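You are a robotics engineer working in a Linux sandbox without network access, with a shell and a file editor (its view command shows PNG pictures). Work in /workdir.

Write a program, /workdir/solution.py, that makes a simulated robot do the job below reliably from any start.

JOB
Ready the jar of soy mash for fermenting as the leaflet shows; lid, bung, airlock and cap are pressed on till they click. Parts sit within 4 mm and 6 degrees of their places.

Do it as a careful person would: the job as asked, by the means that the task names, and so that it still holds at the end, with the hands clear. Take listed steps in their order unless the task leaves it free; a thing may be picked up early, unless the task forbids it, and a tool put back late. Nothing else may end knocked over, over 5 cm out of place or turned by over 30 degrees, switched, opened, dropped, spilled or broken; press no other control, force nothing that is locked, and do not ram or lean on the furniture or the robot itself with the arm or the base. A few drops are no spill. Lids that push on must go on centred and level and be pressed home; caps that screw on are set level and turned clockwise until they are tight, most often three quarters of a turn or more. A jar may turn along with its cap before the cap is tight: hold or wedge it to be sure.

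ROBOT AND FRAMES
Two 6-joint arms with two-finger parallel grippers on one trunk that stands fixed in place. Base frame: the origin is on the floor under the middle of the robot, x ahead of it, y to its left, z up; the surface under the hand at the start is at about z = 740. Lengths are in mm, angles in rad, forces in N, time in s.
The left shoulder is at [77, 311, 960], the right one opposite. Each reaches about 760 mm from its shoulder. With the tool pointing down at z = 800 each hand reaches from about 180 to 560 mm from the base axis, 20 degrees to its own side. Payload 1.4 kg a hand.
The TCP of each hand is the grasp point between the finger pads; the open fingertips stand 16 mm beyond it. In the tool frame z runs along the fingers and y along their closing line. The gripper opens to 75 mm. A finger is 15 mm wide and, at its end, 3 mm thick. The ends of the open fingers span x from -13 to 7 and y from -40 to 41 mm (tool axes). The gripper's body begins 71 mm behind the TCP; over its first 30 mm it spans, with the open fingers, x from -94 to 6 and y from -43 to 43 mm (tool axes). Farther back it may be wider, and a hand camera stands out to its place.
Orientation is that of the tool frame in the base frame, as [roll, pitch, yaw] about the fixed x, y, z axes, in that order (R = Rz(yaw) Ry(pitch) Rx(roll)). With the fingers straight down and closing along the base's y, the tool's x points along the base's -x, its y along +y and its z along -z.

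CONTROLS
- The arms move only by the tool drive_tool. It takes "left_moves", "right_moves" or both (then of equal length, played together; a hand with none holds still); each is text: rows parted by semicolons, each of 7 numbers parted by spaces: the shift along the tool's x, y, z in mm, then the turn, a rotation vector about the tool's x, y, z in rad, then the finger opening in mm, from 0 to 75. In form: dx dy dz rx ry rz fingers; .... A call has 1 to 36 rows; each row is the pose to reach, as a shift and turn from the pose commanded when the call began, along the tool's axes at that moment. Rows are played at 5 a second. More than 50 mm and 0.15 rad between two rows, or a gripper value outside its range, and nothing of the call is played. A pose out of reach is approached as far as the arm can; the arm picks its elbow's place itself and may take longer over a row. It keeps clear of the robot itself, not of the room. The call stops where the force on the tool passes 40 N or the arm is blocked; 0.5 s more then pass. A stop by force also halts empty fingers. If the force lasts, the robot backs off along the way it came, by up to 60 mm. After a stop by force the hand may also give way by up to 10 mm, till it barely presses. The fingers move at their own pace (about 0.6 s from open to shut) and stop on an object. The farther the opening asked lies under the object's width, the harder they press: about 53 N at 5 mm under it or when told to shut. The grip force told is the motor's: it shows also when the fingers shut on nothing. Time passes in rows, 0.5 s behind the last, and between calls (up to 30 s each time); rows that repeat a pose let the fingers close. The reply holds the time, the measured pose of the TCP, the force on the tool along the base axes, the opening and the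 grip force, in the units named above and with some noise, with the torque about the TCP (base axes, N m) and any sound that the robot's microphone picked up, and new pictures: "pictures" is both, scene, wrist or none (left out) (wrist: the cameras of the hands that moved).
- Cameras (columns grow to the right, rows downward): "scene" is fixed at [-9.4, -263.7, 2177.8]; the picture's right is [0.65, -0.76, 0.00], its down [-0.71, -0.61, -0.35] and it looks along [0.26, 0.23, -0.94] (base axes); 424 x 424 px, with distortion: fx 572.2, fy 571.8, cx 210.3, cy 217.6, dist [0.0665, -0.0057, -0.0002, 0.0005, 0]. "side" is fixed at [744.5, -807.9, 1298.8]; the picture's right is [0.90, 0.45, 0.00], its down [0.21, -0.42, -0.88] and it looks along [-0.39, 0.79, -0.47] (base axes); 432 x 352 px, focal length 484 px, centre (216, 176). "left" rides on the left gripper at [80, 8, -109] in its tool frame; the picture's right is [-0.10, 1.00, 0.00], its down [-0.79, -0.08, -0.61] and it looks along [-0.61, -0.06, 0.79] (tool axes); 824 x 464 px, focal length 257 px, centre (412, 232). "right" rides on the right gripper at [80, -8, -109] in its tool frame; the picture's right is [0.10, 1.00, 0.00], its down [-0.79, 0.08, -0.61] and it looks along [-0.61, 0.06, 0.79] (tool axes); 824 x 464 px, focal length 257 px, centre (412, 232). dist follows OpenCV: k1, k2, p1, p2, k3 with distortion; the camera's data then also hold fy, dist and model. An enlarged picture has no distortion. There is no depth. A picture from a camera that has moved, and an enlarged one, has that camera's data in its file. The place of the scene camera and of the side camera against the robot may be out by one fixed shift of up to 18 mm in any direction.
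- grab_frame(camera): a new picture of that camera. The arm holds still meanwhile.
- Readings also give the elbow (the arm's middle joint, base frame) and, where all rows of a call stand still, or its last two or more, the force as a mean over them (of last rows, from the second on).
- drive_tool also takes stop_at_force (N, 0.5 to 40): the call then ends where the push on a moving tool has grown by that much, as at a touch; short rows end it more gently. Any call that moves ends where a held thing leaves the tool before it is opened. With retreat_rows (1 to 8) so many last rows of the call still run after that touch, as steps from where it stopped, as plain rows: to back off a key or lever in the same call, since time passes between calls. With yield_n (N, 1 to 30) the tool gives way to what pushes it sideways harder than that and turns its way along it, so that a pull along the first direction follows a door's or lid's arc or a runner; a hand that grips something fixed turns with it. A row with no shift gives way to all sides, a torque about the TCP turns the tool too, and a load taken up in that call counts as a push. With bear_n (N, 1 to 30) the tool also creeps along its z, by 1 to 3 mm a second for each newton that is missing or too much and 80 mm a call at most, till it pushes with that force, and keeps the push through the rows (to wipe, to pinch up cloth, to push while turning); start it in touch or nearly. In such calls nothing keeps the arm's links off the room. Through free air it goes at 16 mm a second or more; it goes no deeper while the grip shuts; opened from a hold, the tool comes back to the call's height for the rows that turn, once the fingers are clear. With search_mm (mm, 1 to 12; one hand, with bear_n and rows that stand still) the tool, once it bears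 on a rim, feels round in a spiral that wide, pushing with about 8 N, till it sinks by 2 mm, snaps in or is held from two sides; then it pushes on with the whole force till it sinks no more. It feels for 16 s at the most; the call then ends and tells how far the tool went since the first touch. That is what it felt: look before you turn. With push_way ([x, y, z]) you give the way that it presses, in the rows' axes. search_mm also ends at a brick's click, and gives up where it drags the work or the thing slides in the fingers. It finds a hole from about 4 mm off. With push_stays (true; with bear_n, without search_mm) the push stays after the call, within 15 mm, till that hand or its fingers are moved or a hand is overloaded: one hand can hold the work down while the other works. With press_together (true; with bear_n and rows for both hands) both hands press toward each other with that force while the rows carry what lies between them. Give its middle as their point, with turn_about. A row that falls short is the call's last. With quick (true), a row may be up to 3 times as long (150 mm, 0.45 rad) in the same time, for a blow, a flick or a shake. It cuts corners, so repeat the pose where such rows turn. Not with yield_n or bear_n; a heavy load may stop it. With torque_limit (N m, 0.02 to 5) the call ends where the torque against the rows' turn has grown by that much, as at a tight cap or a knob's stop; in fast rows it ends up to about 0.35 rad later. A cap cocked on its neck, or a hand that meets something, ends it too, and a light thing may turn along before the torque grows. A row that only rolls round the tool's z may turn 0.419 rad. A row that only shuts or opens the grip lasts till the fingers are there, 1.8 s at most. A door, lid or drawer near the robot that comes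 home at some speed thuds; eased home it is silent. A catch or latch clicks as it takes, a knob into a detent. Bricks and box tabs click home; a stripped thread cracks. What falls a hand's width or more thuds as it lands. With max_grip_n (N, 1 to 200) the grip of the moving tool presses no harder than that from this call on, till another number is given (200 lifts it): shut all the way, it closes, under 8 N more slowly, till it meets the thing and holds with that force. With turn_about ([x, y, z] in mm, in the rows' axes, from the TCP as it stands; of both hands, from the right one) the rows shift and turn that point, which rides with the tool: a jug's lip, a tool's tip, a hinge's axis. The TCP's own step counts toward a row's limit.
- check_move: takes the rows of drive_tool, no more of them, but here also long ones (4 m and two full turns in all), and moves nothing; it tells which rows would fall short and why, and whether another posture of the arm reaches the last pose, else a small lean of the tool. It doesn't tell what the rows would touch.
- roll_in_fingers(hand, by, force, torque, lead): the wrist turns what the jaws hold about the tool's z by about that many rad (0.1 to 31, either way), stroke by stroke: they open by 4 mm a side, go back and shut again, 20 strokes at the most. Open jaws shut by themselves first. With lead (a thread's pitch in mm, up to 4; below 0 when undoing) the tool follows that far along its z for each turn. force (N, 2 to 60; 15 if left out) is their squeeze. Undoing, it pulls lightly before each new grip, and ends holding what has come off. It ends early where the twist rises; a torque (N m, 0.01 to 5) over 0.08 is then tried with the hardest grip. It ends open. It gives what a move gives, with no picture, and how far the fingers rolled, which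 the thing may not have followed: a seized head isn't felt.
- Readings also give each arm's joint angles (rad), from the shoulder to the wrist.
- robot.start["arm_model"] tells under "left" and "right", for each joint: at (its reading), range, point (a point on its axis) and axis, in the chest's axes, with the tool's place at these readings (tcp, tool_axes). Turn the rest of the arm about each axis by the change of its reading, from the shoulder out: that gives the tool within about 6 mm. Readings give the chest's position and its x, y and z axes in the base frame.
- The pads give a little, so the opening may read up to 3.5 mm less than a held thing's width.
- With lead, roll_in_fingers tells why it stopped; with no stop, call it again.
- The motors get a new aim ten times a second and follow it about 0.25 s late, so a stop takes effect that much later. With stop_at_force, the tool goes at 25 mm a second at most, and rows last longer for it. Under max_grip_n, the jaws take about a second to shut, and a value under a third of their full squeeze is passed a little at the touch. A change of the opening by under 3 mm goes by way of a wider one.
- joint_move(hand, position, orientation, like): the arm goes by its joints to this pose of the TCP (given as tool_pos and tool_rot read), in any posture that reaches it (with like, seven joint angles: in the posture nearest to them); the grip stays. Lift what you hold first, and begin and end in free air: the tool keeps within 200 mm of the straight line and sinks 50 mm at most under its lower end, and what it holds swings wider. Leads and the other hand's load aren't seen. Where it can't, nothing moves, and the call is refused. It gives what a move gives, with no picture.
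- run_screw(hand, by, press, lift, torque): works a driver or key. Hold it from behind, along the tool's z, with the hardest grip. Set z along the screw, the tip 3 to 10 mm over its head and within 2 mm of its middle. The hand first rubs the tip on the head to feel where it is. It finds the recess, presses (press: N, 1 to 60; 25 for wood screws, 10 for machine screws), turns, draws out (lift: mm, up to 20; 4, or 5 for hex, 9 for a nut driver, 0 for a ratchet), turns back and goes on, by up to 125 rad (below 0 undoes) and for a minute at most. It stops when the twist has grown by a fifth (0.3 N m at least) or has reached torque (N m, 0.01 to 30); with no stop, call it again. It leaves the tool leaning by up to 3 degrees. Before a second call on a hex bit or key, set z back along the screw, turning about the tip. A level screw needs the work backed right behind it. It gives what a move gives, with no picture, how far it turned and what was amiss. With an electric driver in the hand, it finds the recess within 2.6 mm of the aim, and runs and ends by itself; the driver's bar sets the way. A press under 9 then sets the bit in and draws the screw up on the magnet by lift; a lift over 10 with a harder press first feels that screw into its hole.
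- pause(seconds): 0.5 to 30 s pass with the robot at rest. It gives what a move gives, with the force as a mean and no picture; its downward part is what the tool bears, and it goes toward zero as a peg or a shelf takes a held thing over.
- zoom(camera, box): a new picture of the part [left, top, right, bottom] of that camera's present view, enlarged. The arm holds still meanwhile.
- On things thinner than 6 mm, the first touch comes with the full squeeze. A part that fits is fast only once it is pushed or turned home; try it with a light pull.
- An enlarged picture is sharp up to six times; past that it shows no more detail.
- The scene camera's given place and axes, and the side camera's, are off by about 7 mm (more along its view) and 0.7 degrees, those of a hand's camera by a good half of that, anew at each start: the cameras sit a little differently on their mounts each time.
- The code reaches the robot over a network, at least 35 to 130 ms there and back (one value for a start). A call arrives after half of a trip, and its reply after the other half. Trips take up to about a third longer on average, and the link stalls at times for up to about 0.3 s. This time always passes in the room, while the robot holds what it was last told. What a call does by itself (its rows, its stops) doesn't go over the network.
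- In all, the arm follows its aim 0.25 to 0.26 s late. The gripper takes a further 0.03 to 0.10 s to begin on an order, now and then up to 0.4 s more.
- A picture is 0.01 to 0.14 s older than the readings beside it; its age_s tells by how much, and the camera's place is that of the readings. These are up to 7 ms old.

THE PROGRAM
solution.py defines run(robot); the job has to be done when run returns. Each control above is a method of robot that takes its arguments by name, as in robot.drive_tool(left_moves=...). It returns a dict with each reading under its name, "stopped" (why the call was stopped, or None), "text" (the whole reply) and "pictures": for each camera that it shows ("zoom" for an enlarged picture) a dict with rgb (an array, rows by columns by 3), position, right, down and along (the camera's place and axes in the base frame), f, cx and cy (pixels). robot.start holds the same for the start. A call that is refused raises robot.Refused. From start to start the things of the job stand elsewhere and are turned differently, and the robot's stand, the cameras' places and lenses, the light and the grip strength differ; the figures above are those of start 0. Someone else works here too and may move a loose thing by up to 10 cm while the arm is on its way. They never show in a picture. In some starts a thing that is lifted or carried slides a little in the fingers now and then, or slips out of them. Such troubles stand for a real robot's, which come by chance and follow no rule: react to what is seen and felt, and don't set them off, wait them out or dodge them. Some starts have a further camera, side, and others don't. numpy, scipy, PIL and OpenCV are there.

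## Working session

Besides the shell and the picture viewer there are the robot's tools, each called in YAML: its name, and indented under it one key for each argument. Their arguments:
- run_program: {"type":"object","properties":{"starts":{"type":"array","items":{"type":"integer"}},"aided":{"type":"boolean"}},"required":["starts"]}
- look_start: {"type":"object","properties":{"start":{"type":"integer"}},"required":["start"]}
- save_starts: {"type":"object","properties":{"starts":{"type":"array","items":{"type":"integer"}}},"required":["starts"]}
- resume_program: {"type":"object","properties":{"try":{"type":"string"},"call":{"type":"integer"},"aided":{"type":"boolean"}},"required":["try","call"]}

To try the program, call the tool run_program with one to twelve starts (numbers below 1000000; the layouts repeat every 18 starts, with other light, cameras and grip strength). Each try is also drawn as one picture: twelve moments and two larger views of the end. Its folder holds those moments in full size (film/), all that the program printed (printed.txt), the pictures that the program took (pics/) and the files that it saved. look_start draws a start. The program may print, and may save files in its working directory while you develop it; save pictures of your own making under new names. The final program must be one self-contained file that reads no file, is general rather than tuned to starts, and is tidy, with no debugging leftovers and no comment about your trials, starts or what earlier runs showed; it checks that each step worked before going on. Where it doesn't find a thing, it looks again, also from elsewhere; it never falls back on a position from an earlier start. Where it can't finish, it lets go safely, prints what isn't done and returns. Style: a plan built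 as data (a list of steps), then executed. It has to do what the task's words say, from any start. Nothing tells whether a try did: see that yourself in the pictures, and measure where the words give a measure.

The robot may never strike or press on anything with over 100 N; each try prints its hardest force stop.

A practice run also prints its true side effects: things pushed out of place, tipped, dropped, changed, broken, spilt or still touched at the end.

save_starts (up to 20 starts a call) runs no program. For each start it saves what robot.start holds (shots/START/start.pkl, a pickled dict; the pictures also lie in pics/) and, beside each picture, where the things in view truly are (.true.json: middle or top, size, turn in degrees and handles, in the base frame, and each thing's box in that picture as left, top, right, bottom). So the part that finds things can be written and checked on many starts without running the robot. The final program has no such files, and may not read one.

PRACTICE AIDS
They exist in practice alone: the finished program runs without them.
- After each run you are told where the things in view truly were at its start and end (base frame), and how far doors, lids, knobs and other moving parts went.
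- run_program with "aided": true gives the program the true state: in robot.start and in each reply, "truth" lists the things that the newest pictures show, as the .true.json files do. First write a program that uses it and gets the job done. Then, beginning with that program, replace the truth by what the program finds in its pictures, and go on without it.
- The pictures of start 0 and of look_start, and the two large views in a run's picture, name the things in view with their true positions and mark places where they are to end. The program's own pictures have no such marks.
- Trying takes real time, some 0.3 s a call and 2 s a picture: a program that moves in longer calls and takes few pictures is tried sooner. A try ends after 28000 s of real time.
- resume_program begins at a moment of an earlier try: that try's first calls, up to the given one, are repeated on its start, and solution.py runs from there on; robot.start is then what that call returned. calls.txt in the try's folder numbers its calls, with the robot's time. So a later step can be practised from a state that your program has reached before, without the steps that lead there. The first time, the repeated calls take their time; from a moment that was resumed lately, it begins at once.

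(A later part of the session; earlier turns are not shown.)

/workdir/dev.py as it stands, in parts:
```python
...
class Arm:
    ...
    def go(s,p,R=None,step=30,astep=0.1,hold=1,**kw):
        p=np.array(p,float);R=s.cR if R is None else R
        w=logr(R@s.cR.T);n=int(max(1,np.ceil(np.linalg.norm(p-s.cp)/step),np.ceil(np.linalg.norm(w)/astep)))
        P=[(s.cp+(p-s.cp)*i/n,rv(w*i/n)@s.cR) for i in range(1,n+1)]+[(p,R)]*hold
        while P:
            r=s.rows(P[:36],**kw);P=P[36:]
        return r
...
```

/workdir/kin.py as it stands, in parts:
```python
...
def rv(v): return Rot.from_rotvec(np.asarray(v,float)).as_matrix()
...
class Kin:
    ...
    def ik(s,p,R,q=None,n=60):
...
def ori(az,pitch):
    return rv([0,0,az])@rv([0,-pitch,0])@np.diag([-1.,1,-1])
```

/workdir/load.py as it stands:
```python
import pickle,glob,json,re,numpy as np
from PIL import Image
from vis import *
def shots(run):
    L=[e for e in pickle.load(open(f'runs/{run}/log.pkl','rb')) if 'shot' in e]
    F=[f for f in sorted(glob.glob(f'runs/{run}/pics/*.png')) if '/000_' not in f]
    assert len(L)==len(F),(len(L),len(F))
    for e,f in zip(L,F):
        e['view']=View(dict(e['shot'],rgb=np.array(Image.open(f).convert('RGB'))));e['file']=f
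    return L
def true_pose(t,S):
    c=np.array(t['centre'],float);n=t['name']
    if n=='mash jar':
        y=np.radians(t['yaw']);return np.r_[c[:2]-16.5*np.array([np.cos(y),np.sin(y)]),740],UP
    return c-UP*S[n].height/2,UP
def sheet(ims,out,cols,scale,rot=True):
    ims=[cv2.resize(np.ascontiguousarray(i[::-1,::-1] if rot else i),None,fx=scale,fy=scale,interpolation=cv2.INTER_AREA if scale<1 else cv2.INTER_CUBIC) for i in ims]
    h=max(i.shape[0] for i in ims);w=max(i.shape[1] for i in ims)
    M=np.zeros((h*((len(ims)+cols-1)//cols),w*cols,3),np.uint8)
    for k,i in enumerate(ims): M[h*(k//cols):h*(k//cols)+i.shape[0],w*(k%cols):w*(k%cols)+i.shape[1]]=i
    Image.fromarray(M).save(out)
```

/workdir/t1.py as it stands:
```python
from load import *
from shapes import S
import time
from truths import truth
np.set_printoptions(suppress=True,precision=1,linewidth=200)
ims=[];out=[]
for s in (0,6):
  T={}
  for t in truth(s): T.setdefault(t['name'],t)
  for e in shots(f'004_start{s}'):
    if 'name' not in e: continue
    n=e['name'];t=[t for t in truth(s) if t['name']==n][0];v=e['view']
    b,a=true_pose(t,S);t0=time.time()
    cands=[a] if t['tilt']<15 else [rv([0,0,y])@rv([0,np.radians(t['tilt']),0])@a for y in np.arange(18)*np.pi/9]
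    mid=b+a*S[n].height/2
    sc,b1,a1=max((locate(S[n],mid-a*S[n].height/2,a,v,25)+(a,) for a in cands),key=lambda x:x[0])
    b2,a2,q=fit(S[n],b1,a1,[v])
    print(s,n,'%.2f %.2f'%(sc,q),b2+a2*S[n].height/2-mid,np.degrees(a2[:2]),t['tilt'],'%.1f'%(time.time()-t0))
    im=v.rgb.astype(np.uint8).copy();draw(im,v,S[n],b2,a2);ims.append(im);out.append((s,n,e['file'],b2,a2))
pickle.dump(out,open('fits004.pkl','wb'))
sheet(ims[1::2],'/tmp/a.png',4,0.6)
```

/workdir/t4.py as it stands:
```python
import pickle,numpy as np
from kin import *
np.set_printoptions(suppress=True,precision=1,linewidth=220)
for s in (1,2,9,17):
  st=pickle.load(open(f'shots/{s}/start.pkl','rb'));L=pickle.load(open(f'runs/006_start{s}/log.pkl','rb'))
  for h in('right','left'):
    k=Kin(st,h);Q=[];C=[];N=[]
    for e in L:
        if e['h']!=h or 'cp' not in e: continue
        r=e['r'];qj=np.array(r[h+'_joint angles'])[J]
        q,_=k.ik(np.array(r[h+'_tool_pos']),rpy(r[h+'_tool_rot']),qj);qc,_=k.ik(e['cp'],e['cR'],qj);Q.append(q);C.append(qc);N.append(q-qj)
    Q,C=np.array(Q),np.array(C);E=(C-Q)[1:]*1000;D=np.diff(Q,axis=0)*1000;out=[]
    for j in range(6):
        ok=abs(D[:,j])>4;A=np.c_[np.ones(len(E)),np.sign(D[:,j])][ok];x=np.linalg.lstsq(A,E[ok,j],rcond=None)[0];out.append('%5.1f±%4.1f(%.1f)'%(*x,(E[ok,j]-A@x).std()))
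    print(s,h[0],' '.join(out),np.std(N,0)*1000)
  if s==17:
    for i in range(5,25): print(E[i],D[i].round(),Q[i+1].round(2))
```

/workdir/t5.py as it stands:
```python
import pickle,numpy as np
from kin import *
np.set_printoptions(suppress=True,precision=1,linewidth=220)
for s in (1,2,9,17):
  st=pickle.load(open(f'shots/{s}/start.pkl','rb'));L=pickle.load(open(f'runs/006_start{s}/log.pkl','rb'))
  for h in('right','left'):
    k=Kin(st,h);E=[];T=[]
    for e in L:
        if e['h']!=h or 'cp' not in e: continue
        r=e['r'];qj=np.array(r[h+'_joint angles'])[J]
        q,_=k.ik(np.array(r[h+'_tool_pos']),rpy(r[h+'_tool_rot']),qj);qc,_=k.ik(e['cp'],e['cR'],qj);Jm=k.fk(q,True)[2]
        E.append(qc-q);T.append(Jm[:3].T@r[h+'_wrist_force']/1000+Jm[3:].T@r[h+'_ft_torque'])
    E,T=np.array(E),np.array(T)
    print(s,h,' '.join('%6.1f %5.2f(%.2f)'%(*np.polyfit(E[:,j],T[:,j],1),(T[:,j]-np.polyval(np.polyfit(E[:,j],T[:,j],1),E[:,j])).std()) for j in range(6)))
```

```bash
cd /workdir && cat runs/009_start0/out.txt
```

```text
touch 6.7 [ 603.2 -481.4  765.2] -0.6 F [-0.9  0.5  2.6] dq [ -1.  17.   7. -11.  -4.  -2.] dp [ -3.2   1.4 -10.2] 11 dr 0.013 
step12 9.2 [ 599.6 -481.8  760.6] 0.2 F [-2.   0.7 11.6] dq [  2.  78.  47. 142.   5.   1.] dp [-64.1  22.7 -66.8] 95 dr 0.267 
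step13 9.9 [ 600.2 -479.7  760.1] 0.2 F [-1.1  0.1 11.5] dq [ -3.  84.  52. 154.   4.  -0.] dp [-70.8  22.7 -71.4] 103 dr 0.29 
step14 10.7 [ 599.7 -480.6  759.7] 0.2 F [ 0.9  0.2 14.4] dq [ -0.  91.  53. 170.   7.   1.] dp [-76.5  25.6 -75.9] 111 dr 0.314 
step15 12.0 [ 605.9 -481.8  767. ] -1.5 F [0.2 0.9 0.7] dq [0. 0. 0. 0. 0. 0.] dp [0. 0. 0.] 0 dr 0.0 stopped in row 1 (right hand): the arm was blocked (hand on something outside); the commanded pose is now the measured one
touch 15.1 [ 597.1 -479.3  764.4] 1.1 F [-2.2  1.5  5.3] dq [ -1.  23.   9. -50.  -7.  -3.] dp [ 2.9 -0.7 -9.4] 10 dr 0.02 
slow ramp30 22.1 [ 596.  -479.2  764.2] 0.3 F [-6.1  2.6  4.9] dq [0. 0. 0. 0. 0. 0.] dp [0. 0. 0.] 0 dr 0.0 stopped in row 30 (right hand): the arm was blocked (hand on something outside); the commanded pose is now the measured one
touch 25.2 [ 596.1 -479.3  763.4] 1.9 F [-4.6  0.9  9.5] dq [ -1.  15.  27. -77.  -7.  -4.] dp [ 3.9 -0.7 -8.4] 9 dr 0.036 
fast ramp30 27.7 [ 595.4 -478.8  763.7] 1.6 F [-6.4  0.9  5.3] dq [0. 0. 0. 0. 0. 0.] dp [0. 0. 0.] 0 dr 0.0 stopped in row 8 (right hand): the arm was blocked (hand on something outside); the commanded pose is now the measured one
touch 30.9 [ 595.5 -479.7  763.3] 2.1 F [-3.   1.5  9.1] dq [  0.  16.  27. -79.  -8.  -4.] dp [ 4.5 -0.3 -8.3] 9 dr 0.038 
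[-4.9  1.6 -6.3]
pos8 32.2 [ 589.8 -479.5  762.1] -7.2 F [-3.9  1.  16. ] dq [ 2. 61. 45. 26.  2. -6.] dp [-33.8  12.8 -49.4] 61 dr 0.132 
pos12 33.6 [ 587.3 -478.7  760.1] -11.6 F [-10.    3.9  23. ] dq [ 2. 97. 42. 73.  5. -7.] dp [-51.1  18.4 -72.7] 91 dr 0.213 
pos14 35.0 [ 586.  -477.8  759.2] -14.0 F [-12.1   4.1  25.7] dq [  2. 116.  36. 105.  10.  -7.] dp [-59.6  20.8 -84.4] 105 dr 0.257 
pos16 36.4 [ 584.1 -477.3  757.1] -16.1 F [-17.2   5.1  29.6] dq [  2. 132.  33. 130.  12.  -6.] dp [-67.6  23.5 -95. ] 119 dr 0.295 
pos18 37.8 [ 580.7 -477.6  751. ] -16.0 F [-5.4  0.6 32.8] dq [  5. 147.  57.  90.  15.  -5.] dp [ -74.1   27.1 -101.5] 129 dr 0.293 
pos20 39.3 [ 586.5 -476.7  765.6] -17.9 F [-1.9  0.3  7.5] dq [0. 0. 0. 0. 0. 0.] dp [0. 0. 0.] 0 dr 0.0 stopped in row 4 (right hand): the arm was blocked (hand on something outside); the commanded pose is now the measured one
touch 42.9 [ 596.4 -481.3  763.6] 1.1 F [-7.3  2.7  9.4] dq [  3.  21.   9. -48.  -5.  -1.] dp [ 3.6  1.3 -8.6] 9 dr 0.02 
bear 48.4 [ 590.4 -480.9  759.9] -8.2 F [-14.2   4.5  27.2] dq [   7.   83. -254.  323.   -1.    3.] dp [ 9.6  0.9 -4.9] 11 dr 0.153 
bear 51.4 [ 590.7 -480.4  763.4] -13.3 F [-9.8  3.4 10. ] dq [0. 0. 0. 0. 0. 0.] dp [0. 0. 0.] 0 dr 0.0 stopped in row 12 (right hand): the force on the tool passed its limit at 44 N (the readings are from after the stop); the commanded pose is now the measured one
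jm 52.4 [ 561.5 -441.6  902.1] -0.8 F [-0.9 -0.2 -0.4] dq [ 3.  4. -5. 15.  4.  1.] dp [-1.5  1.6 -2.1] 3 dr 0.014 
dict_keys(['stopped', 'text', 'taken', 'truth', 'pictures'])
[81.23443190996225, -8.017396411999334, -109.5696510309245] [[0.0984, -0.7896, -0.6057], [0.9951, 0.0777, 0.0605], [-0.0007, -0.6087, 0.7934]] {'position': array([ 429.4, -423.1,  931.7]), 'right': array([ 0.1,  1. , -0.1]), 'down': array([0.2, 0. , 1. ]), 'along': array([ 1. , -0.1, -0.2]), 'f': 257.1, 'cx': 412.0, 'cy': 232.0, 'age_s': 0.037}
dict_keys(['stopped', 'text', 'time_s', 'left_tool_pos', 'left_tool_rot', 'left_wrist_force', 'left_mean force', 'left_ft_torque', 'left_gripper_width', 'left_finger_force', 'left_joint angles', 'left_elbow', 'right_tool_pos', 'right_tool_rot', 'right_wrist_force', 'right_mean force', 'right_ft_torque', 'right_gripper_width', 'right_finger_force', 'right_joint angles', 'right_elbow', "right joints allow a turn about the tool's z of", 'chest position', 'chest axes', 'stops so far', 'truth', 'pictures'])
[81.03578618557158, -8.275953147512375, -109.09298766092394] [[0.0985, -0.7872, -0.609], [0.9952, 0.0775, 0.0606], [-0.0005, -0.612, 0.7908]]
```

```bash
cd /workdir
python3 - <<'E'
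import pickle,numpy as np,sys
sys.path.insert(0,'/workdir')
from kin import *
np.set_printoptions(suppress=True,precision=2,linewidth=200)
st=pickle.load(open('/workdir/shots/0/start.pkl','rb'))
for h in('right','left'):
    k=Kin(st,h);print(k.lim,k.q0)
    print('pts in tool',(k.pt-k.p0)@k.R0);print('axes in tool',k.ax@k.R0);print(k.pt)
k=Kin(st,'right')
for z in (830,880,950):
  for pit in (20,25,30,35,40,45):
    q,e=k.ik(np.array([530,30,z]),ori(0.6,np.radians(pit)));print(z,pit,np.degrees(q).round(),round(e,1))
E
cat > solution.py <<'E'
import sys,os,time
sys.path.insert(0,'/workdir')
from dev import *
def run(robot):
    log=[];a=Arm(robot,'right',log);b=Arm(robot,'left',log)
    def shot():
        r=robot.zoom(camera='left',box=[212,100,612,325]);pic=r['pictures']['zoom']
        log.append(dict(shot={k:v for k,v in pic.items() if k!='rgb'},p=a.p,R=a.R,w=a.w,taken=r['taken']))
    b.go([400,150,1010],ori(-np.pi/2,1.0))
    R=ori(0,np.pi/2)
    a.go([480,-70,1010],R,g=30);shot()
    a.go([480,-70,1010],R@rv([0,0,np.pi/2]));shot()
    a.go([480,-70,1010],R@rv([0,0,-np.pi/2]));shot()
    a.go(a.cp,g=75,hold=4);shot()
    a.go(a.cp,g=0,hold=4);shot()
    a.go([420,-20,1010],ori(0.9,np.pi/2),g=30);shot()
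    pickle.dump(log,open('log.pkl','wb'))
E
```

```text
[[-2.58  3.02]
 [-1.54  2.06]
 [ 0.03  3.05]
 [-1.54  1.54]
 [ 0.03  3.11]
 [-2.06  2.06]] [-0.6   0.08  1.7   1.36  1.58 -0.6 ]
pts in tool [[ 197.19  167.05   71.24]
 [ 180.97  155.46   30.31]
 [ 164.98  141.02 -232.81]
 [ -43.53   -0.76 -240.35]
 [ -76.67  -22.24 -166.32]
 [ -43.98   -0.05 -131.05]]
axes in tool [[ 0.01 -0.01 -1.  ]
 [-0.56  0.83 -0.01]
 [-0.56  0.83 -0.01]
 [-0.56  0.83 -0.01]
 [ 0.83  0.56 -0.  ]
 [-0.    0.    1.  ]]
[[  60.  -300.   919.1]
 [  76.5 -311.3  960. ]
 [  94.5 -323.6 1223.1]
 [ 302.6 -466.  1230.2]
 [ 335.1 -488.2 1156.1]
 [ 302.2 -466.2 1120.9]]
[[-2.58  3.02]
 [-1.54  2.06]
 [ 0.03  3.05]
 [-1.54  1.54]
 [ 0.03  3.11]
 [-2.06  2.06]] [-0.56  0.09  1.68  1.36  1.58 -0.55]
pts in tool [[ 209.16 -159.01   69.71]
 [ 192.15 -148.11   28.92]
 [ 170.95 -131.9  -233.72]
 [ -43.55    0.57 -240.23]
 [ -77.58   20.7  -166.22]
 [ -43.92   -0.07 -130.93]]
axes in tool [[-0.   -0.01  1.  ]
 [ 0.53  0.85  0.01]
 [ 0.53  0.85  0.01]
 [ 0.53  0.85  0.01]
 [-0.85  0.53 -0.  ]
 [ 0.   -0.   -1.  ]]
[[  60.   300.   919.1]
 [  77.   310.5  960. ]
 [  98.3  323.8 1222.8]
 [ 312.3  457.  1230.7]
 [ 346.2  478.1 1156.9]
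 [ 312.6  457.6 1121.4]]
830 20 [35. 72. 25. 62. 90.  1.] 8.5
830 25 [35. 66. 39. 51. 90.  1.] 0.0
830 30 [35. 58. 55. 37. 90.  1.] 0.0
830 35 [35. 53. 67. 26. 90.  1.] 0.0
830 40 [35. 49. 76. 15. 91.  1.] 0.0
830 45 [35. 46. 84.  5. 91.  1.] 0.0
880 20 [35. 70. 19. 70. 90.  1.] 20.9
880 25 [35. 72. 14. 69. 90.  1.] 0.4
880 30 [35. 56. 46. 47. 90.  1.] 0.0
880 35 [35. 50. 60. 35. 90.  1.] 0.0
880 40 [35. 45. 71. 24. 91.  1.] 0.0
880 45 [35. 42. 80. 14. 91.  1.] 0.0
950 20 [35. 68.  9. 81. 90.  1.] 42.3
950 25 [35. 66. 11. 76. 90.  1.] 23.6
950 30 [35. 63. 19. 69. 90.  1.] 5.1
950 35 [35. 51. 43. 51. 90.  1.] 0.0
950 40 [35. 43. 58. 39. 91.  1.] 0.0
950 45 [35. 38. 69. 28. 91.  1.] 0.0
```

run_program:
  starts: [0]
  aided: true

```text
start 0: the program crashed; ended at 9 s after 3 calls; force stops 0; side effects: none; picture: runs/010_start0/film.png
truly, at the start (base frame, mm): mash jar middle [522.0, 8.0, 800.0], turned 4.0 degrees; pressing plate middle [556.0, 442.0, 773.0], turned -173.0 degrees; stoneware weight middle [421.0, 416.0, 758.0], turned -91.0 degrees; stoneware weight middle [560.0, 283.0, 758.0], turned 146.0 degrees; sealing ring middle [487.0, 173.0, 753.0], turned 4.0 degrees; airlock float middle [476.0, -343.0, 764.0], turned 13.0 degrees; dial thermometer middle [482.0, -261.0, 766.0], turned -126.0 degrees; jar lid middle [521.0, -130.0, 765.0], turned -90.0 degrees; bored bung middle [338.0, -178.0, 751.0], turned 48.0 degrees; airlock middle [614.0, -285.0, 773.0], turned -167.0 degrees; airlock cap middle [393.0, -260.0, 757.0], turned 87.0 degrees; weight board middle [480.0, 321.0, 745.0], turned -91.0 degrees; airlock board middle [483.0, -210.0, 765.0], turned -90.0 degrees
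truly, at the end (base frame, mm): mash jar middle [522.0, 8.0, 800.0], turned 4.0 degrees; pressing plate middle [556.0, 442.0, 773.0], turned -173.0 degrees; stoneware weight middle [421.0, 416.0, 758.0], turned -91.0 degrees; stoneware weight middle [560.0, 283.0, 758.0], turned 146.0 degrees; sealing ring middle [487.0, 173.0, 753.0], turned 4.0 degrees; airlock float middle [476.0, -343.0, 764.0], turned 13.0 degrees; dial thermometer middle [482.0, -261.0, 766.0], turned -126.0 degrees; jar lid middle [521.0, -130.0, 765.0], turned -90.0 degrees; bored bung middle [338.0, -178.0, 751.0], turned 48.0 degrees; airlock middle [614.0, -285.0, 773.0], turned -167.0 degrees; airlock cap middle [393.0, -260.0, 757.0], turned 87.0 degrees; airlock board middle [483.0, -210.0, 765.0], turned -90.0 degrees; weight board middle [480.0, 321.0, 745.0], turned -91.0 degrees; jar leaflet middle [741.0, 47.0, 873.0], turned -87.0 degrees
Traceback (most recent call last):
  File "solution.py", line 11, in run
    a.go([480,-70,1010],R,g=30);shot()
                                ~~~~^^
  File "solution.py", line 8, in shot
    log.append(dict(shot={k:v for k,v in pic.items() if k!='rgb'},p=a.p,R=a.R,w=a.w,taken=r['taken']))
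                                                                                          ~^^^^^^^^^
KeyError: 'taken'
```

```bash
cd /workdir && python3 - <<'E'
from load import *
L=shots('010_start0');print(L[0]['taken'])
ims=[]
for e in L:
    im=(255*(e['view'].rgb/255)**0.55).astype(np.uint8)
    ims.append(im)
sheet(ims,'/tmp/a.png',2,1.2)
E
```

```text
Traceback (most recent call last):
  File "<stdin>", line 2, in <module>
  File "/workdir/load.py", line 5, in shots
    L=[e for e in pickle.load(open(f'runs/{run}/log.pkl','rb')) if 'shot' in e]
                              ~~~~^^^^^^^^^^^^^^^^^^^^^^^^^^^^
FileNotFoundError: [Errno 2] No such file or directory: 'runs/010_start0/log.pkl'
```

View /tmp/a.png

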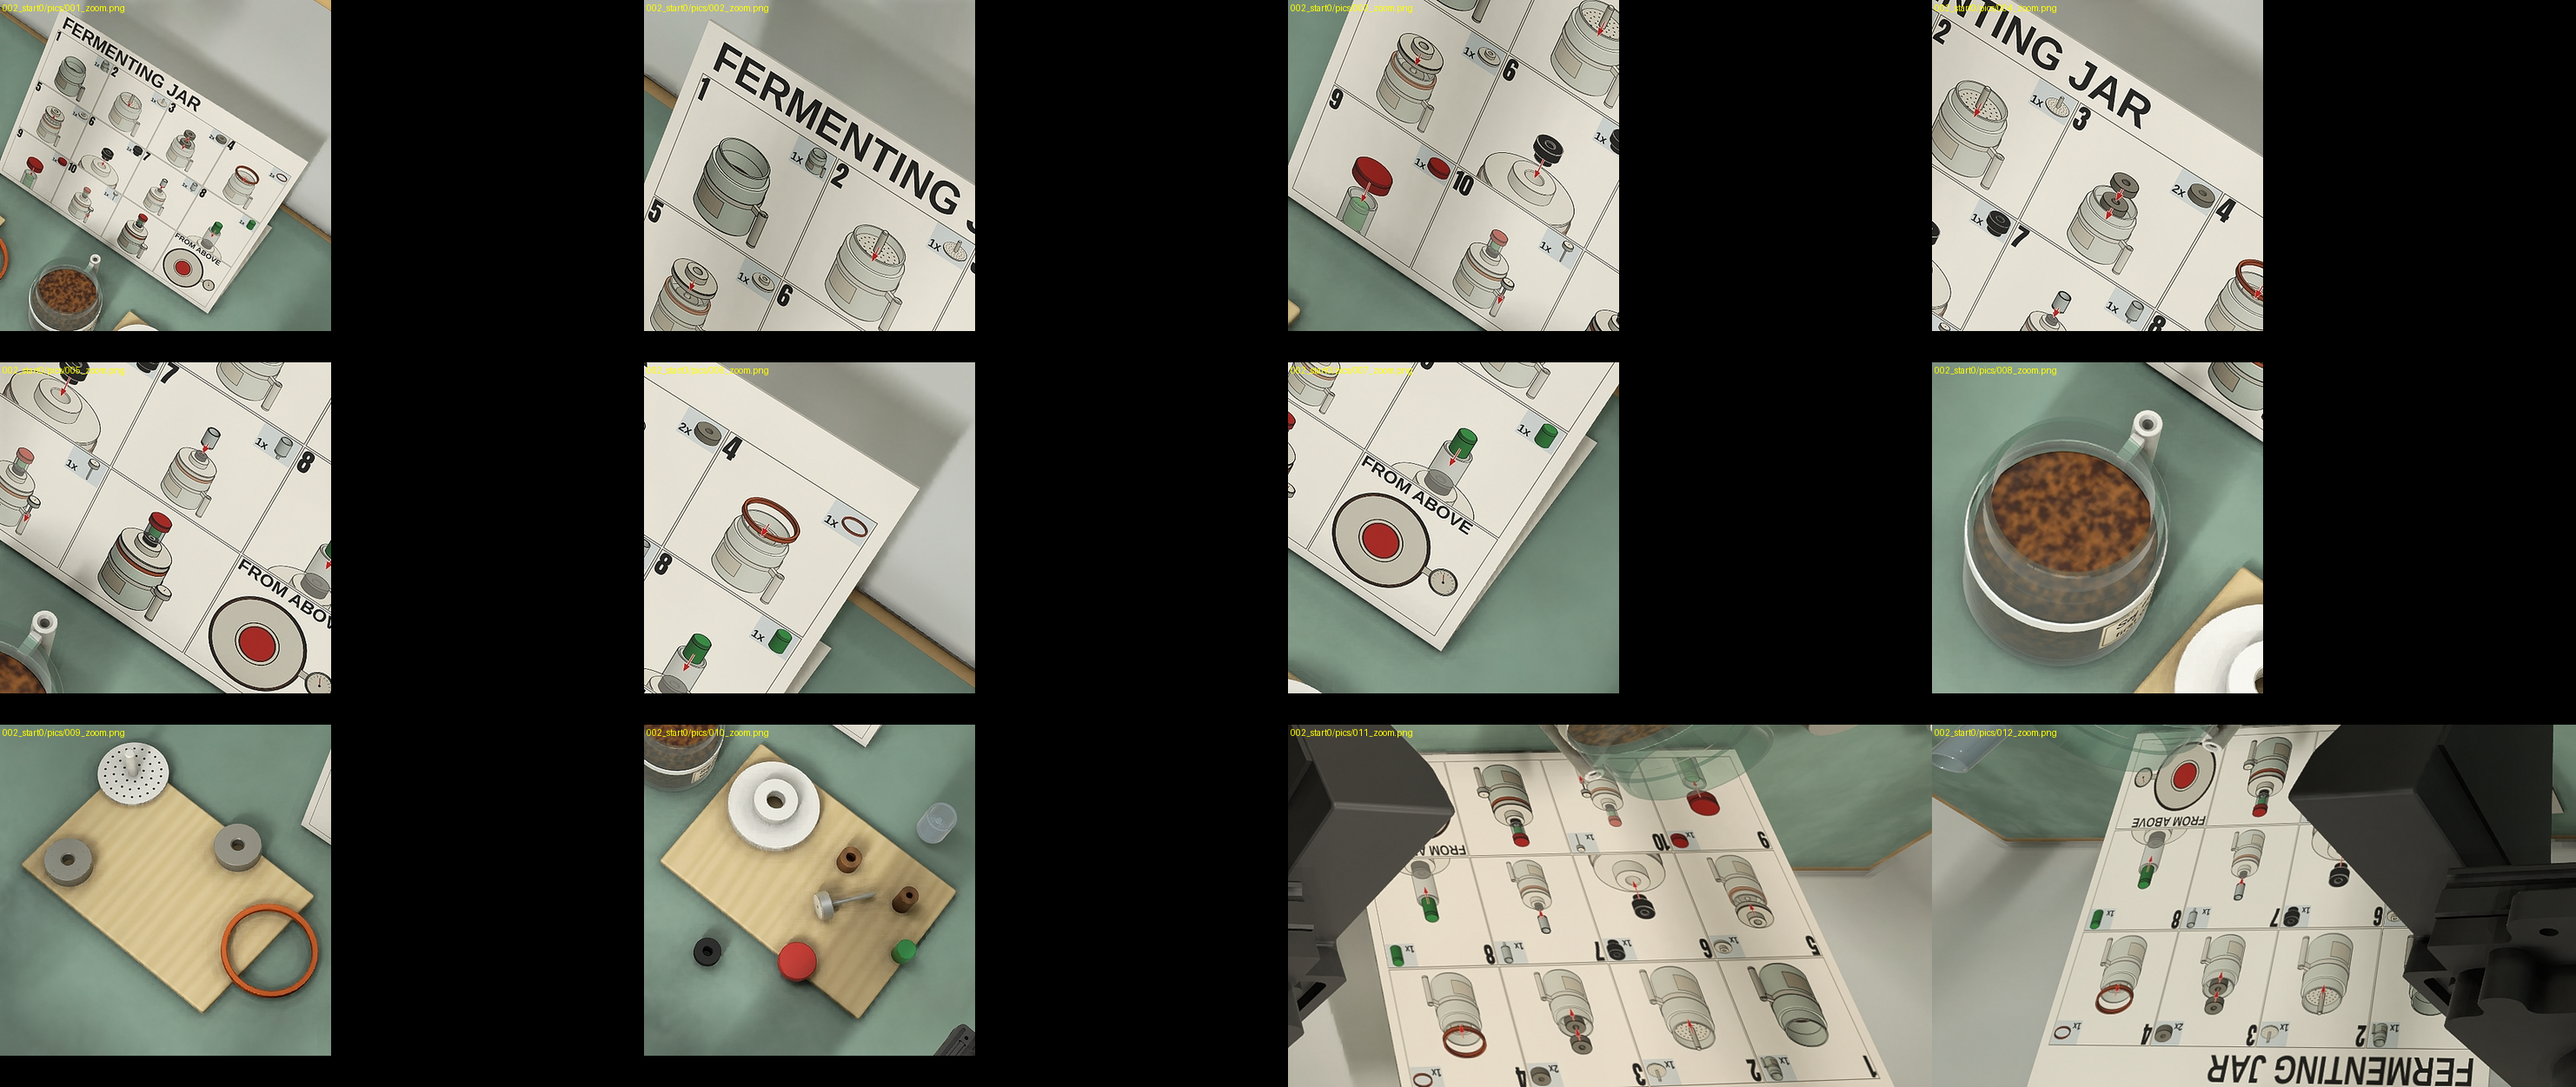

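```bash
cd /workdir && sed -i "s/,taken=r\['taken'\]//" solution.py && rm /tmp/a.png
```

```text
(no output)
```

run_program:
  starts: [0]
  aided: true

```text
start 0: the program ran to its end; ended at 28 s after 13 calls; force stops 0; side effects: none; picture: runs/011_start0/film.png
truly, at the start (base frame, mm): mash jar middle [522.0, 8.0, 800.0], turned 4.0 degrees; pressing plate middle [556.0, 442.0, 773.0], turned -173.0 degrees; stoneware weight middle [421.0, 416.0, 758.0], turned -91.0 degrees; stoneware weight middle [560.0, 283.0, 758.0], turned 146.0 degrees; sealing ring middle [487.0, 173.0, 753.0], turned 4.0 degrees; airlock float middle [476.0, -343.0, 764.0], turned 13.0 degrees; dial thermometer middle [482.0, -261.0, 766.0], turned -126.0 degrees; jar lid middle [521.0, -130.0, 765.0], turned -90.0 degrees; bored bung middle [338.0, -178.0, 751.0], turned 48.0 degrees; airlock middle [614.0, -285.0, 773.0], turned -167.0 degrees; airlock cap middle [393.0, -260.0, 757.0], turned 87.0 degrees; weight board middle [480.0, 321.0, 745.0], turned -91.0 degrees; airlock board middle [483.0, -210.0, 765.0], turned -90.0 degrees
truly, at the end (base frame, mm): mash jar middle [522.0, 8.0, 800.0], turned 4.0 degrees; pressing plate middle [556.0, 442.0, 773.0], turned -173.0 degrees; stoneware weight middle [421.0, 416.0, 758.0], turned -91.0 degrees; stoneware weight middle [560.0, 283.0, 758.0], turned 146.0 degrees; sealing ring middle [487.0, 173.0, 753.0], turned 4.0 degrees; airlock float middle [476.0, -343.0, 764.0], turned 13.0 degrees; dial thermometer middle [482.0, -261.0, 766.0], turned -126.0 degrees; jar lid middle [521.0, -130.0, 765.0], turned -90.0 degrees; bored bung middle [338.0, -178.0, 751.0], turned 48.0 degrees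; airlock middle [614.0, -285.0, 773.0], turned -167.0 degrees; airlock cap middle [393.0, -260.0, 757.0], turned 87.0 degrees; airlock board middle [483.0, -210.0, 765.0], turned -90.0 degrees; weight board middle [480.0, 321.0, 745.0], turned -91.0 degrees; jar leaflet middle [741.0, 47.0, 873.0], turned -87.0 degrees
```

```bash
cd /workdir && python3 - <<'E'
from load import *
L=shots('011_start0')
ims=[]
for e in L:
    im=(255*(e['view'].rgb/255)**0.55).astype(np.uint8)
    ims.append(im)
sheet(ims,'/tmp/a.png',2,1.0)
E
```

```text
(no output)
```

View /tmp/a.png

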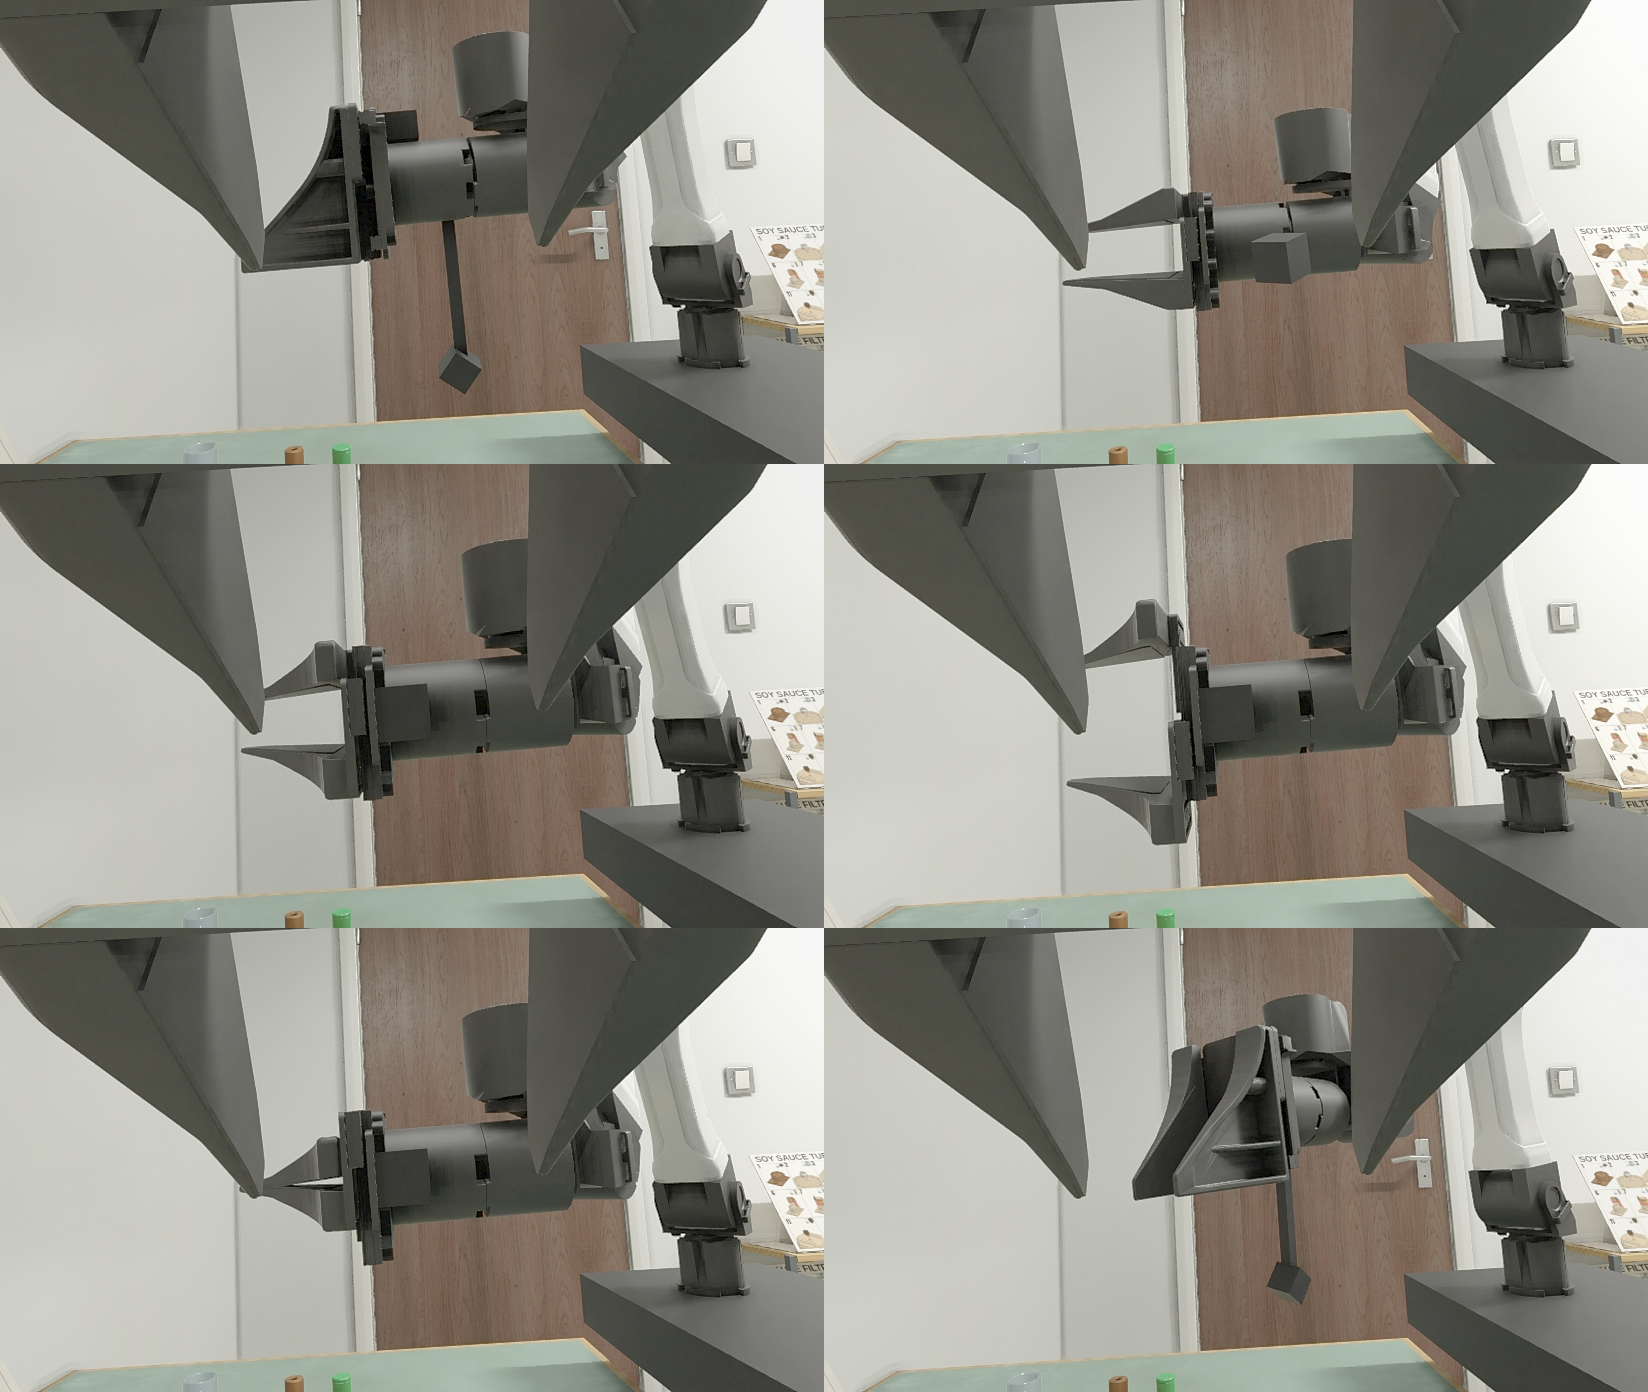

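```bash
cd /workdir && mkdir -p src old && mv t1.py t2.py t3.py t4.py t5.py old/
cat > build.py <<'E'
import glob
open('/workdir/main.py','w').write('\n\n\n'.join(open(f).read().strip('\n') for f in sorted(glob.glob('/workdir/src/*.py')))+'\n')
E
cat > src/10_geometry.py <<'E'
"""Readies the jar of soy mash for fermenting, part by part, as its leaflet shows.

Every part is a body of revolution, so its pose is measured by fitting its outline to a picture.
The same sightings calibrate arms and cameras. Lengths are in mm, angles in rad, forces in N.
"""
import itertools
from dataclasses import dataclass

import cv2
import numpy as np
from scipy.ndimage import gaussian_filter1d
from scipy.spatial.transform import Rotation

UP = np.array([0.0, 0.0, 1.0])
DEGREE = np.pi / 180
TABLE = 740.0


class Setback(Exception):
    """An attempt at a step did not work out."""


# ---------------------------------------------------------------------------------- geometry

def length(vector):
    return np.linalg.norm(vector, axis=-1)


def unit(vector):
    return vector / np.maximum(length(vector), 1e-12)[..., None]


def skew(v):
    return np.array([[0, -v[2], v[1]], [v[2], 0, -v[0]], [-v[1], v[0], 0]])


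def turn(vector):
    """The rotation matrix of a rotation vector."""
    return cv2.Rodrigues(np.array(vector, float))[0]


def turn_vector(matrix):
    return Rotation.from_matrix(matrix).as_rotvec()


def swing(start, end):
    """The rotation vector of the shortest turn from one direction to another."""
    normal = np.cross(start, end)
    if length(normal) < 1e-9:
        return np.zeros(3) if start @ end > 0 else np.pi * unit(np.cross(start, [0.6, 0.8, 0.0]))
    return unit(normal) * np.arctan2(length(normal), start @ end)


def heading(angle):
    return np.array([np.cos(angle), np.sin(angle), 0.0])


class Pose:
    """A rigid frame. A part's frame has its origin at its foot and its z along its axis."""

    def __init__(self, position, rotation=np.eye(3)):
        self.position = np.array(position, float)
        self.rotation = rotation

    @staticmethod
    def along(position, axis):
        return Pose(position, turn(swing(UP, axis)))

    @property
    def axis(self):
        return self.rotation[:, 2]

    @property
    def tilt(self):
        return length(swing(UP, self.axis))

    def __mul__(self, other):
        return Pose(self.outward(other.position), self.rotation @ other.rotation)

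    def inverse(self):
        return Pose(-self.position @ self.rotation, self.rotation.T)

    def outward(self, points):
        return np.asarray(points) @ self.rotation.T + self.position

    def inward(self, points):
        return (points - self.position) @ self.rotation

    def at(self, height):
        return self.position + height * self.axis

    def moved(self, shift, spin=(0, 0, 0)):
        return Pose(self.position + shift, turn(spin) @ self.rotation)

    def step_to(self, other):
        """The shift and the rotation vector that lead to another pose."""
        return np.r_[other.position - self.position, turn_vector(other.rotation @ self.rotation.T)]

    def toward(self, other, share):
        step = share * self.step_to(other)
        return self.moved(step[:3], step[3:])


def tool_rotation(azimuth, pitch):
    """The tool pointing down, then raised by pitch toward the azimuth; its jaws close level."""
    return turn(azimuth * UP) @ turn([0, -pitch, 0]) @ np.diag([-1.0, 1.0, -1.0])


class Chain:
    """The kinematics of one arm, as the robot describes them."""

    JOINTS = [0, 1, 3, 4, 5, 6]
    WEIGHTS = np.array([1, 1, 1, 200, 200, 200.0])

    def __init__(self, start, side):
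        model = start["arm_model"][side]
        chest = np.array(start["chest position"])
        self.rest = np.array(model["at"])[self.JOINTS]
        self.limits = np.array(model["range"])[self.JOINTS].T
        self.points = np.array(model["point"])[self.JOINTS] + chest
        self.axes = unit(np.array(model["axis"])[self.JOINTS])
        self.tool = Pose(model["tcp"] + chest, Rotation.from_matrix(np.transpose(model["tool_axes"])).as_matrix())

    def forward(self, joints):
        """The tool's pose and its Jacobian."""
        rotation, shift = np.eye(3), np.zeros(3)
        axes, points = np.empty((6, 3)), np.empty((6, 3))
        for i, angle in enumerate(joints - self.rest):
            axes[i], points[i] = rotation @ self.axes[i], rotation @ self.points[i] + shift
            rotation = rotation @ turn(self.axes[i] * angle)
            shift = points[i] - rotation @ self.points[i]
        tool = Pose(shift, rotation) * self.tool
        return tool, np.vstack([np.cross(axes, tool.position - points).T, axes.T])

    def inverse(self, goal, joints):
        """The joint angles nearest to a tool pose, and by how much they miss it."""
        for _ in range(40):
            tool, jacobian = self.forward(joints)
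            miss = tool.step_to(goal) * self.WEIGHTS
            jacobian = jacobian * self.WEIGHTS[:, None]
            step = np.linalg.solve(jacobian.T @ jacobian + 30 * np.eye(6), jacobian.T @ miss)
            moved = np.clip(joints + step * min(1, 0.4 / max(abs(step).max(), 1e-9)), *self.limits)
            if abs(moved - joints).max() < 2e-5:
                break
            joints = moved
        return joints, length(miss)

    def bearing(self, point):
        """The direction from the shoulder to a point, seen from above."""
        return np.arctan2(*(point - self.points[0])[1::-1])

    def posture_for(self, goal):
        """A first guess of the joint angles for a tool pose, with the elbow up."""
        return np.array([self.bearing(goal.position), 0.6, 1.4, 0.6, np.pi / 2, 0.0])
E
cat > src/30_cameras.py <<'E'
# ---------------------------------------------------------------------------------- calibration

def stated_pose(picture):
    axes = np.transpose([picture["right"], picture["down"], picture["along"]])
    return Pose(picture["position"], Rotation.from_matrix(axes).as_matrix())


class FixedRig:
    """A fixed camera. Its unknowns are a shift and a turn against its stated pose."""

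    def __init__(self, picture):
        self.stated = stated_pose(picture)
        self.usual = np.zeros(6)
        self.spread = np.r_[[12.0] * 3, [0.6 * DEGREE] * 3]
        self.values = self.usual.copy()

    def camera(self, _posture):
        """The camera's true pose, and how that changes with the unknowns."""
        return self.stated.moved(self.values[:3], self.values[3:]), np.eye(6)


class ArmRig:
    """An arm with its camera. Its unknowns are each joint's zero, sag and play, and the camera's seat.

    A posture is a pair: the joint angles as read, and the way (+1 or -1) that each joint moved last.
    """

    def __init__(self, start, side):
        self.chain = Chain(start, side)
        tool = Pose(start[side + "_tool_pos"], Rotation.from_euler("xyz", start[side + "_tool_rot"]).as_matrix())
        self.stated_seat = tool.inverse() * stated_pose(start["pictures"][side])
        zero, zero_spread = np.zeros(6), np.array([0.5, 0.4, 0.4, 2.2, 2.2, 2.2]) * DEGREE
        sag, sag_spread = np.array([0, 1.2, 1.2, 2, 2, 0]) * 1e-5, np.array([0.01, 0.6, 0.6, 2, 2, 0.01]) * 1e-5
        play, play_spread = np.array([2, 0, 0, 0, 1, 1]) * 1e-3, np.array([1, 0.5, 0.5, 1, 1.5, 1.5]) * 1e-3
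        self.usual = np.r_[zero, sag, play, np.zeros(6)]
        self.spread = np.r_[zero_spread, sag_spread, play_spread, [2.5] * 3, [0.25 * DEGREE] * 3]
        self.values = self.usual.copy()

    @property
    def seat(self):
        return self.stated_seat.moved(self.values[18:21], self.values[21:])

    def errors(self, joints, ways):
        """The matrix that takes zeros, sags and plays to what the joints truly have beyond their readings."""
        levers = -self.chain.forward(joints)[1][2]
        return np.hstack([np.eye(6), np.diag(levers), -np.diag(ways)])

    def true_joints(self, joints, ways):
        return joints + self.errors(joints, ways) @ self.values[:18]

    def read_joints(self, true_joints, ways):
        guess = true_joints - self.values[:6]
        return true_joints - self.errors(guess, ways) @ self.values[:18]

    def camera(self, posture):
        """The camera's true pose, and how that changes with the unknowns."""
        errors = self.errors(*posture)
        tool, jacobian = self.chain.forward(posture[0] + errors @ self.values[:18])
        camera = tool * self.seat
        jacobian[:3] -= skew(camera.position - tool.position) @ jacobian[3:]
        return camera, np.hstack([jacobian @ errors, np.kron(np.eye(2), tool.rotation)])
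E
cat > src/50_arm.py <<'E'
# ---------------------------------------------------------------------------------- arms

class Arm:
    """Moves one arm to true tool poses, making up for its calibration and its joints' friction."""

    STIFFNESS = np.array([80, 80, 80, 10, 10, 10]) * 1000.0
    FRICTION = np.array([4.6, 11, 10, 7.5, 7.4, 6.5]) * 1e-3

    def __init__(self, robot, side):
        self.robot, self.side = robot, side
        self.rig = ArmRig(robot.start, side)
        self.chain = self.rig.chain
        self.ways = np.ones(6)
        self.lag_up, self.lag_down = self.FRICTION.copy(), -self.FRICTION
        self.opening = 75.0
        self.clicks = 0
        self.read(robot.start)
        self.read(robot.joint_move(hand=side, position=list(robot.start[side + "_tool_pos"]),
                                   orientation=list(robot.start[side + "_tool_rot"]),
                                   like=list(robot.start[side + "_joint angles"])))
        self.command = self.rig.chain.tool

    def read(self, reply):
        rotation = Rotation.from_euler("xyz", reply[self.side + "_tool_rot"]).as_matrix()
        self.reading = Pose(reply[self.side + "_tool_pos"], rotation)
        coarse = np.array(reply[self.side + "_joint angles"])[Chain.JOINTS]
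        self.joints = self.chain.inverse(self.reading, coarse)[0]
        self.width = reply[self.side + "_gripper_width"]
        self.force = np.array(reply[self.side + "_wrist_force"])
        self.clicks += "click" in reply["text"]

    @property
    def true_joints(self):
        return self.rig.true_joints(self.joints, self.ways)

    @property
    def tool(self):
        return self.chain.forward(self.true_joints)[0]

    def send(self, commands, **options):
        """Plays commanded tool poses, one a row, with rows put between those too far apart."""
        poses = []
        for before, after in zip([self.command] + commands, commands):
            step = before.step_to(after)
            count = int(max(length(step[:3]) / 48, length(step[3:]) / 0.14)) + 1
            poses += [before.toward(after, (i + 1) / count) for i in range(count)]
        for first in range(0, len(poses), 36):
            steps = [self.command.inverse() * pose for pose in poses[first:first + 36]]
            rows = [np.r_[step.position, turn_vector(step.rotation), self.opening] for step in steps]
            text = "; ".join(" ".join(f"{number:.5f}" for number in row) for row in rows)
            reply = self.robot.drive_tool(**{self.side + "_moves": text}, **options)
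            self.read(reply)
            self.command = self.reading if reply["stopped"] else self.command * steps[-1]
            if reply["stopped"]:
                raise Setback(f"the {self.side} arm {reply['stopped']}")

    def follow(self, path, learn=True):
        """Leads the joints through true angles, each aimed past its goal by what it is known to lag."""
        last, commands = self.true_joints, []
        for joints in path:
            moving = abs(joints - last) > 1.5e-3
            self.ways = np.where(moving, np.sign(joints - last), self.ways)
            last = np.where(moving, joints, last)
            aim = self.rig.read_joints(joints, self.ways) + np.where(self.ways > 0, self.lag_up, self.lag_down)
            commands.append(self.chain.forward(aim)[0])
        self.send(commands)
        if learn:
            lag = np.clip(aim - self.joints, -0.04, 0.04)
            self.lag_up = np.where(self.ways > 0, lag, self.lag_up)
            self.lag_down = np.where(self.ways < 0, lag, self.lag_down)

    def solve(self, goal, near=None):
        """The true joint angles for a tool pose, or None if it lies beyond comfortable reach."""
        joints, miss = self.chain.inverse(goal, self.chain.posture_for(goal) if near is None else near)
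        spare = np.minimum(joints - self.chain.limits[0], self.chain.limits[1] - joints)
        return joints if miss < 0.5 and spare.min() > 0.1 and spare[2] > 0.3 else None

    def travel(self, goal, pace=35.0):
        """Goes to a pose by the joints, easing in and out."""
        start, end = self.true_joints, self.chain.inverse(goal, self.chain.posture_for(goal))[0]
        distance = length(self.tool.step_to(goal) * [1, 1, 1, 300, 300, 300])
        shares = np.linspace(0, 1, int(1.5 * distance / pace) + 4)[1:]
        self.follow([start + (end - start) * share ** 2 * (3 - 2 * share) for share in shares])

    def line_to(self, goal, pace):
        tool, joints, path = self.tool, self.true_joints, []
        distance = length(tool.step_to(goal) * [1, 1, 1, 200, 200, 200])
        for share in np.linspace(0, 1, int(distance / pace) + 3)[1:]:
            joints = self.chain.inverse(tool.toward(goal, share * (2 - share)), joints)[0]
            path.append(joints)
        return path

    def glide(self, goal, pace=8.0, learn=True):
        """Goes to a pose along a straight line."""
        self.follow(self.line_to(goal, pace), learn)

    def settle(self, goal, onward=-UP, tolerance=0.4):
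        """Comes to rest on a pose, with all joints taken up the way that they will go on from there."""
        joints = self.chain.inverse(goal, self.true_joints)[0]
        rates = np.linalg.solve(self.chain.forward(joints)[1], np.r_[onward, 0, 0, 0])
        ways = np.where(abs(rates) > 3e-4, np.sign(rates), 1.0)
        for _ in range(4):
            ahead = (joints - self.true_joints) * ways
            back = np.where((ahead < -5e-4) | (self.ways != ways), 0.008, np.clip(ahead, 0, 0.008))
            self.follow([joints - ways * back * share for share in (1, 1, 1, 0.6, 0.3, 0.1, 0)])
            if length(self.tool.step_to(goal) * [1, 1, 0.5, 60, 60, 20]) < tolerance:
                break

    def set_fingers(self, opening, **options):
        self.opening = float(np.clip(opening, 0, 75))
        self.send([self.command] * 2, **options)
E
python3 build.py
cat > solution.py <<'E'
import sys,os,pickle
os.environ['OMP_NUM_THREADS']='1'
sys.path.insert(0,'/workdir')
from main import *
def run(robot):
    np.set_printoptions(suppress=True,linewidth=200,precision=1)
    out=open('out.txt','w',buffering=1);sys.stdout=out
    A={s:Arm(robot,s) for s in('left','right')};rng=np.random.default_rng(int(abs(robot.start['left_tool_pos'][0])*10))
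    for s,sg in(('left',1),('right',-1)):
        a=A[s];a.travel(Pose([280,450*sg,990],tool_rotation(0,0)))
    for s,sg in(('left',1),('right',-1)):
        a=A[s]
        f=a.follow
        def fol(path,learn=True):
            f(path,learn);e=a.tool.step_to(a.chain.forward(path[-1])[0]);print('    n',len(path),'err',e[:3],np.degrees(e[3:]),'dq',(path[-1]-a.true_joints)*1000,'way',a.ways.astype(int),'lag',np.where(a.ways>0,a.lag_up,a.lag_down)*1000)
        a.follow=fol
        for k,p in enumerate(([520,0,930],[430,sg*250,900])):
            p=np.array(p,float);g=Pose(p,tool_rotation(a.chain.bearing(p)+0.3*k,36*DEGREE))
            print('travel');a.travel(g)
            for i in range(2):
                g=g.moved(rng.normal(0,1.5,3));print('settle');a.settle(g)
            for i in range(3):
                g=g.moved([0,0,-5]);print('down');a.glide(g,2)
            g=g.moved([0,0,-25]);print('down25');a.glide(g,4)
            a.glide(g.moved([0,0,50]))
        a.travel(Pose([280,450*sg,990],tool_rotation(0,0)))
E
```

```text
(no output)
```

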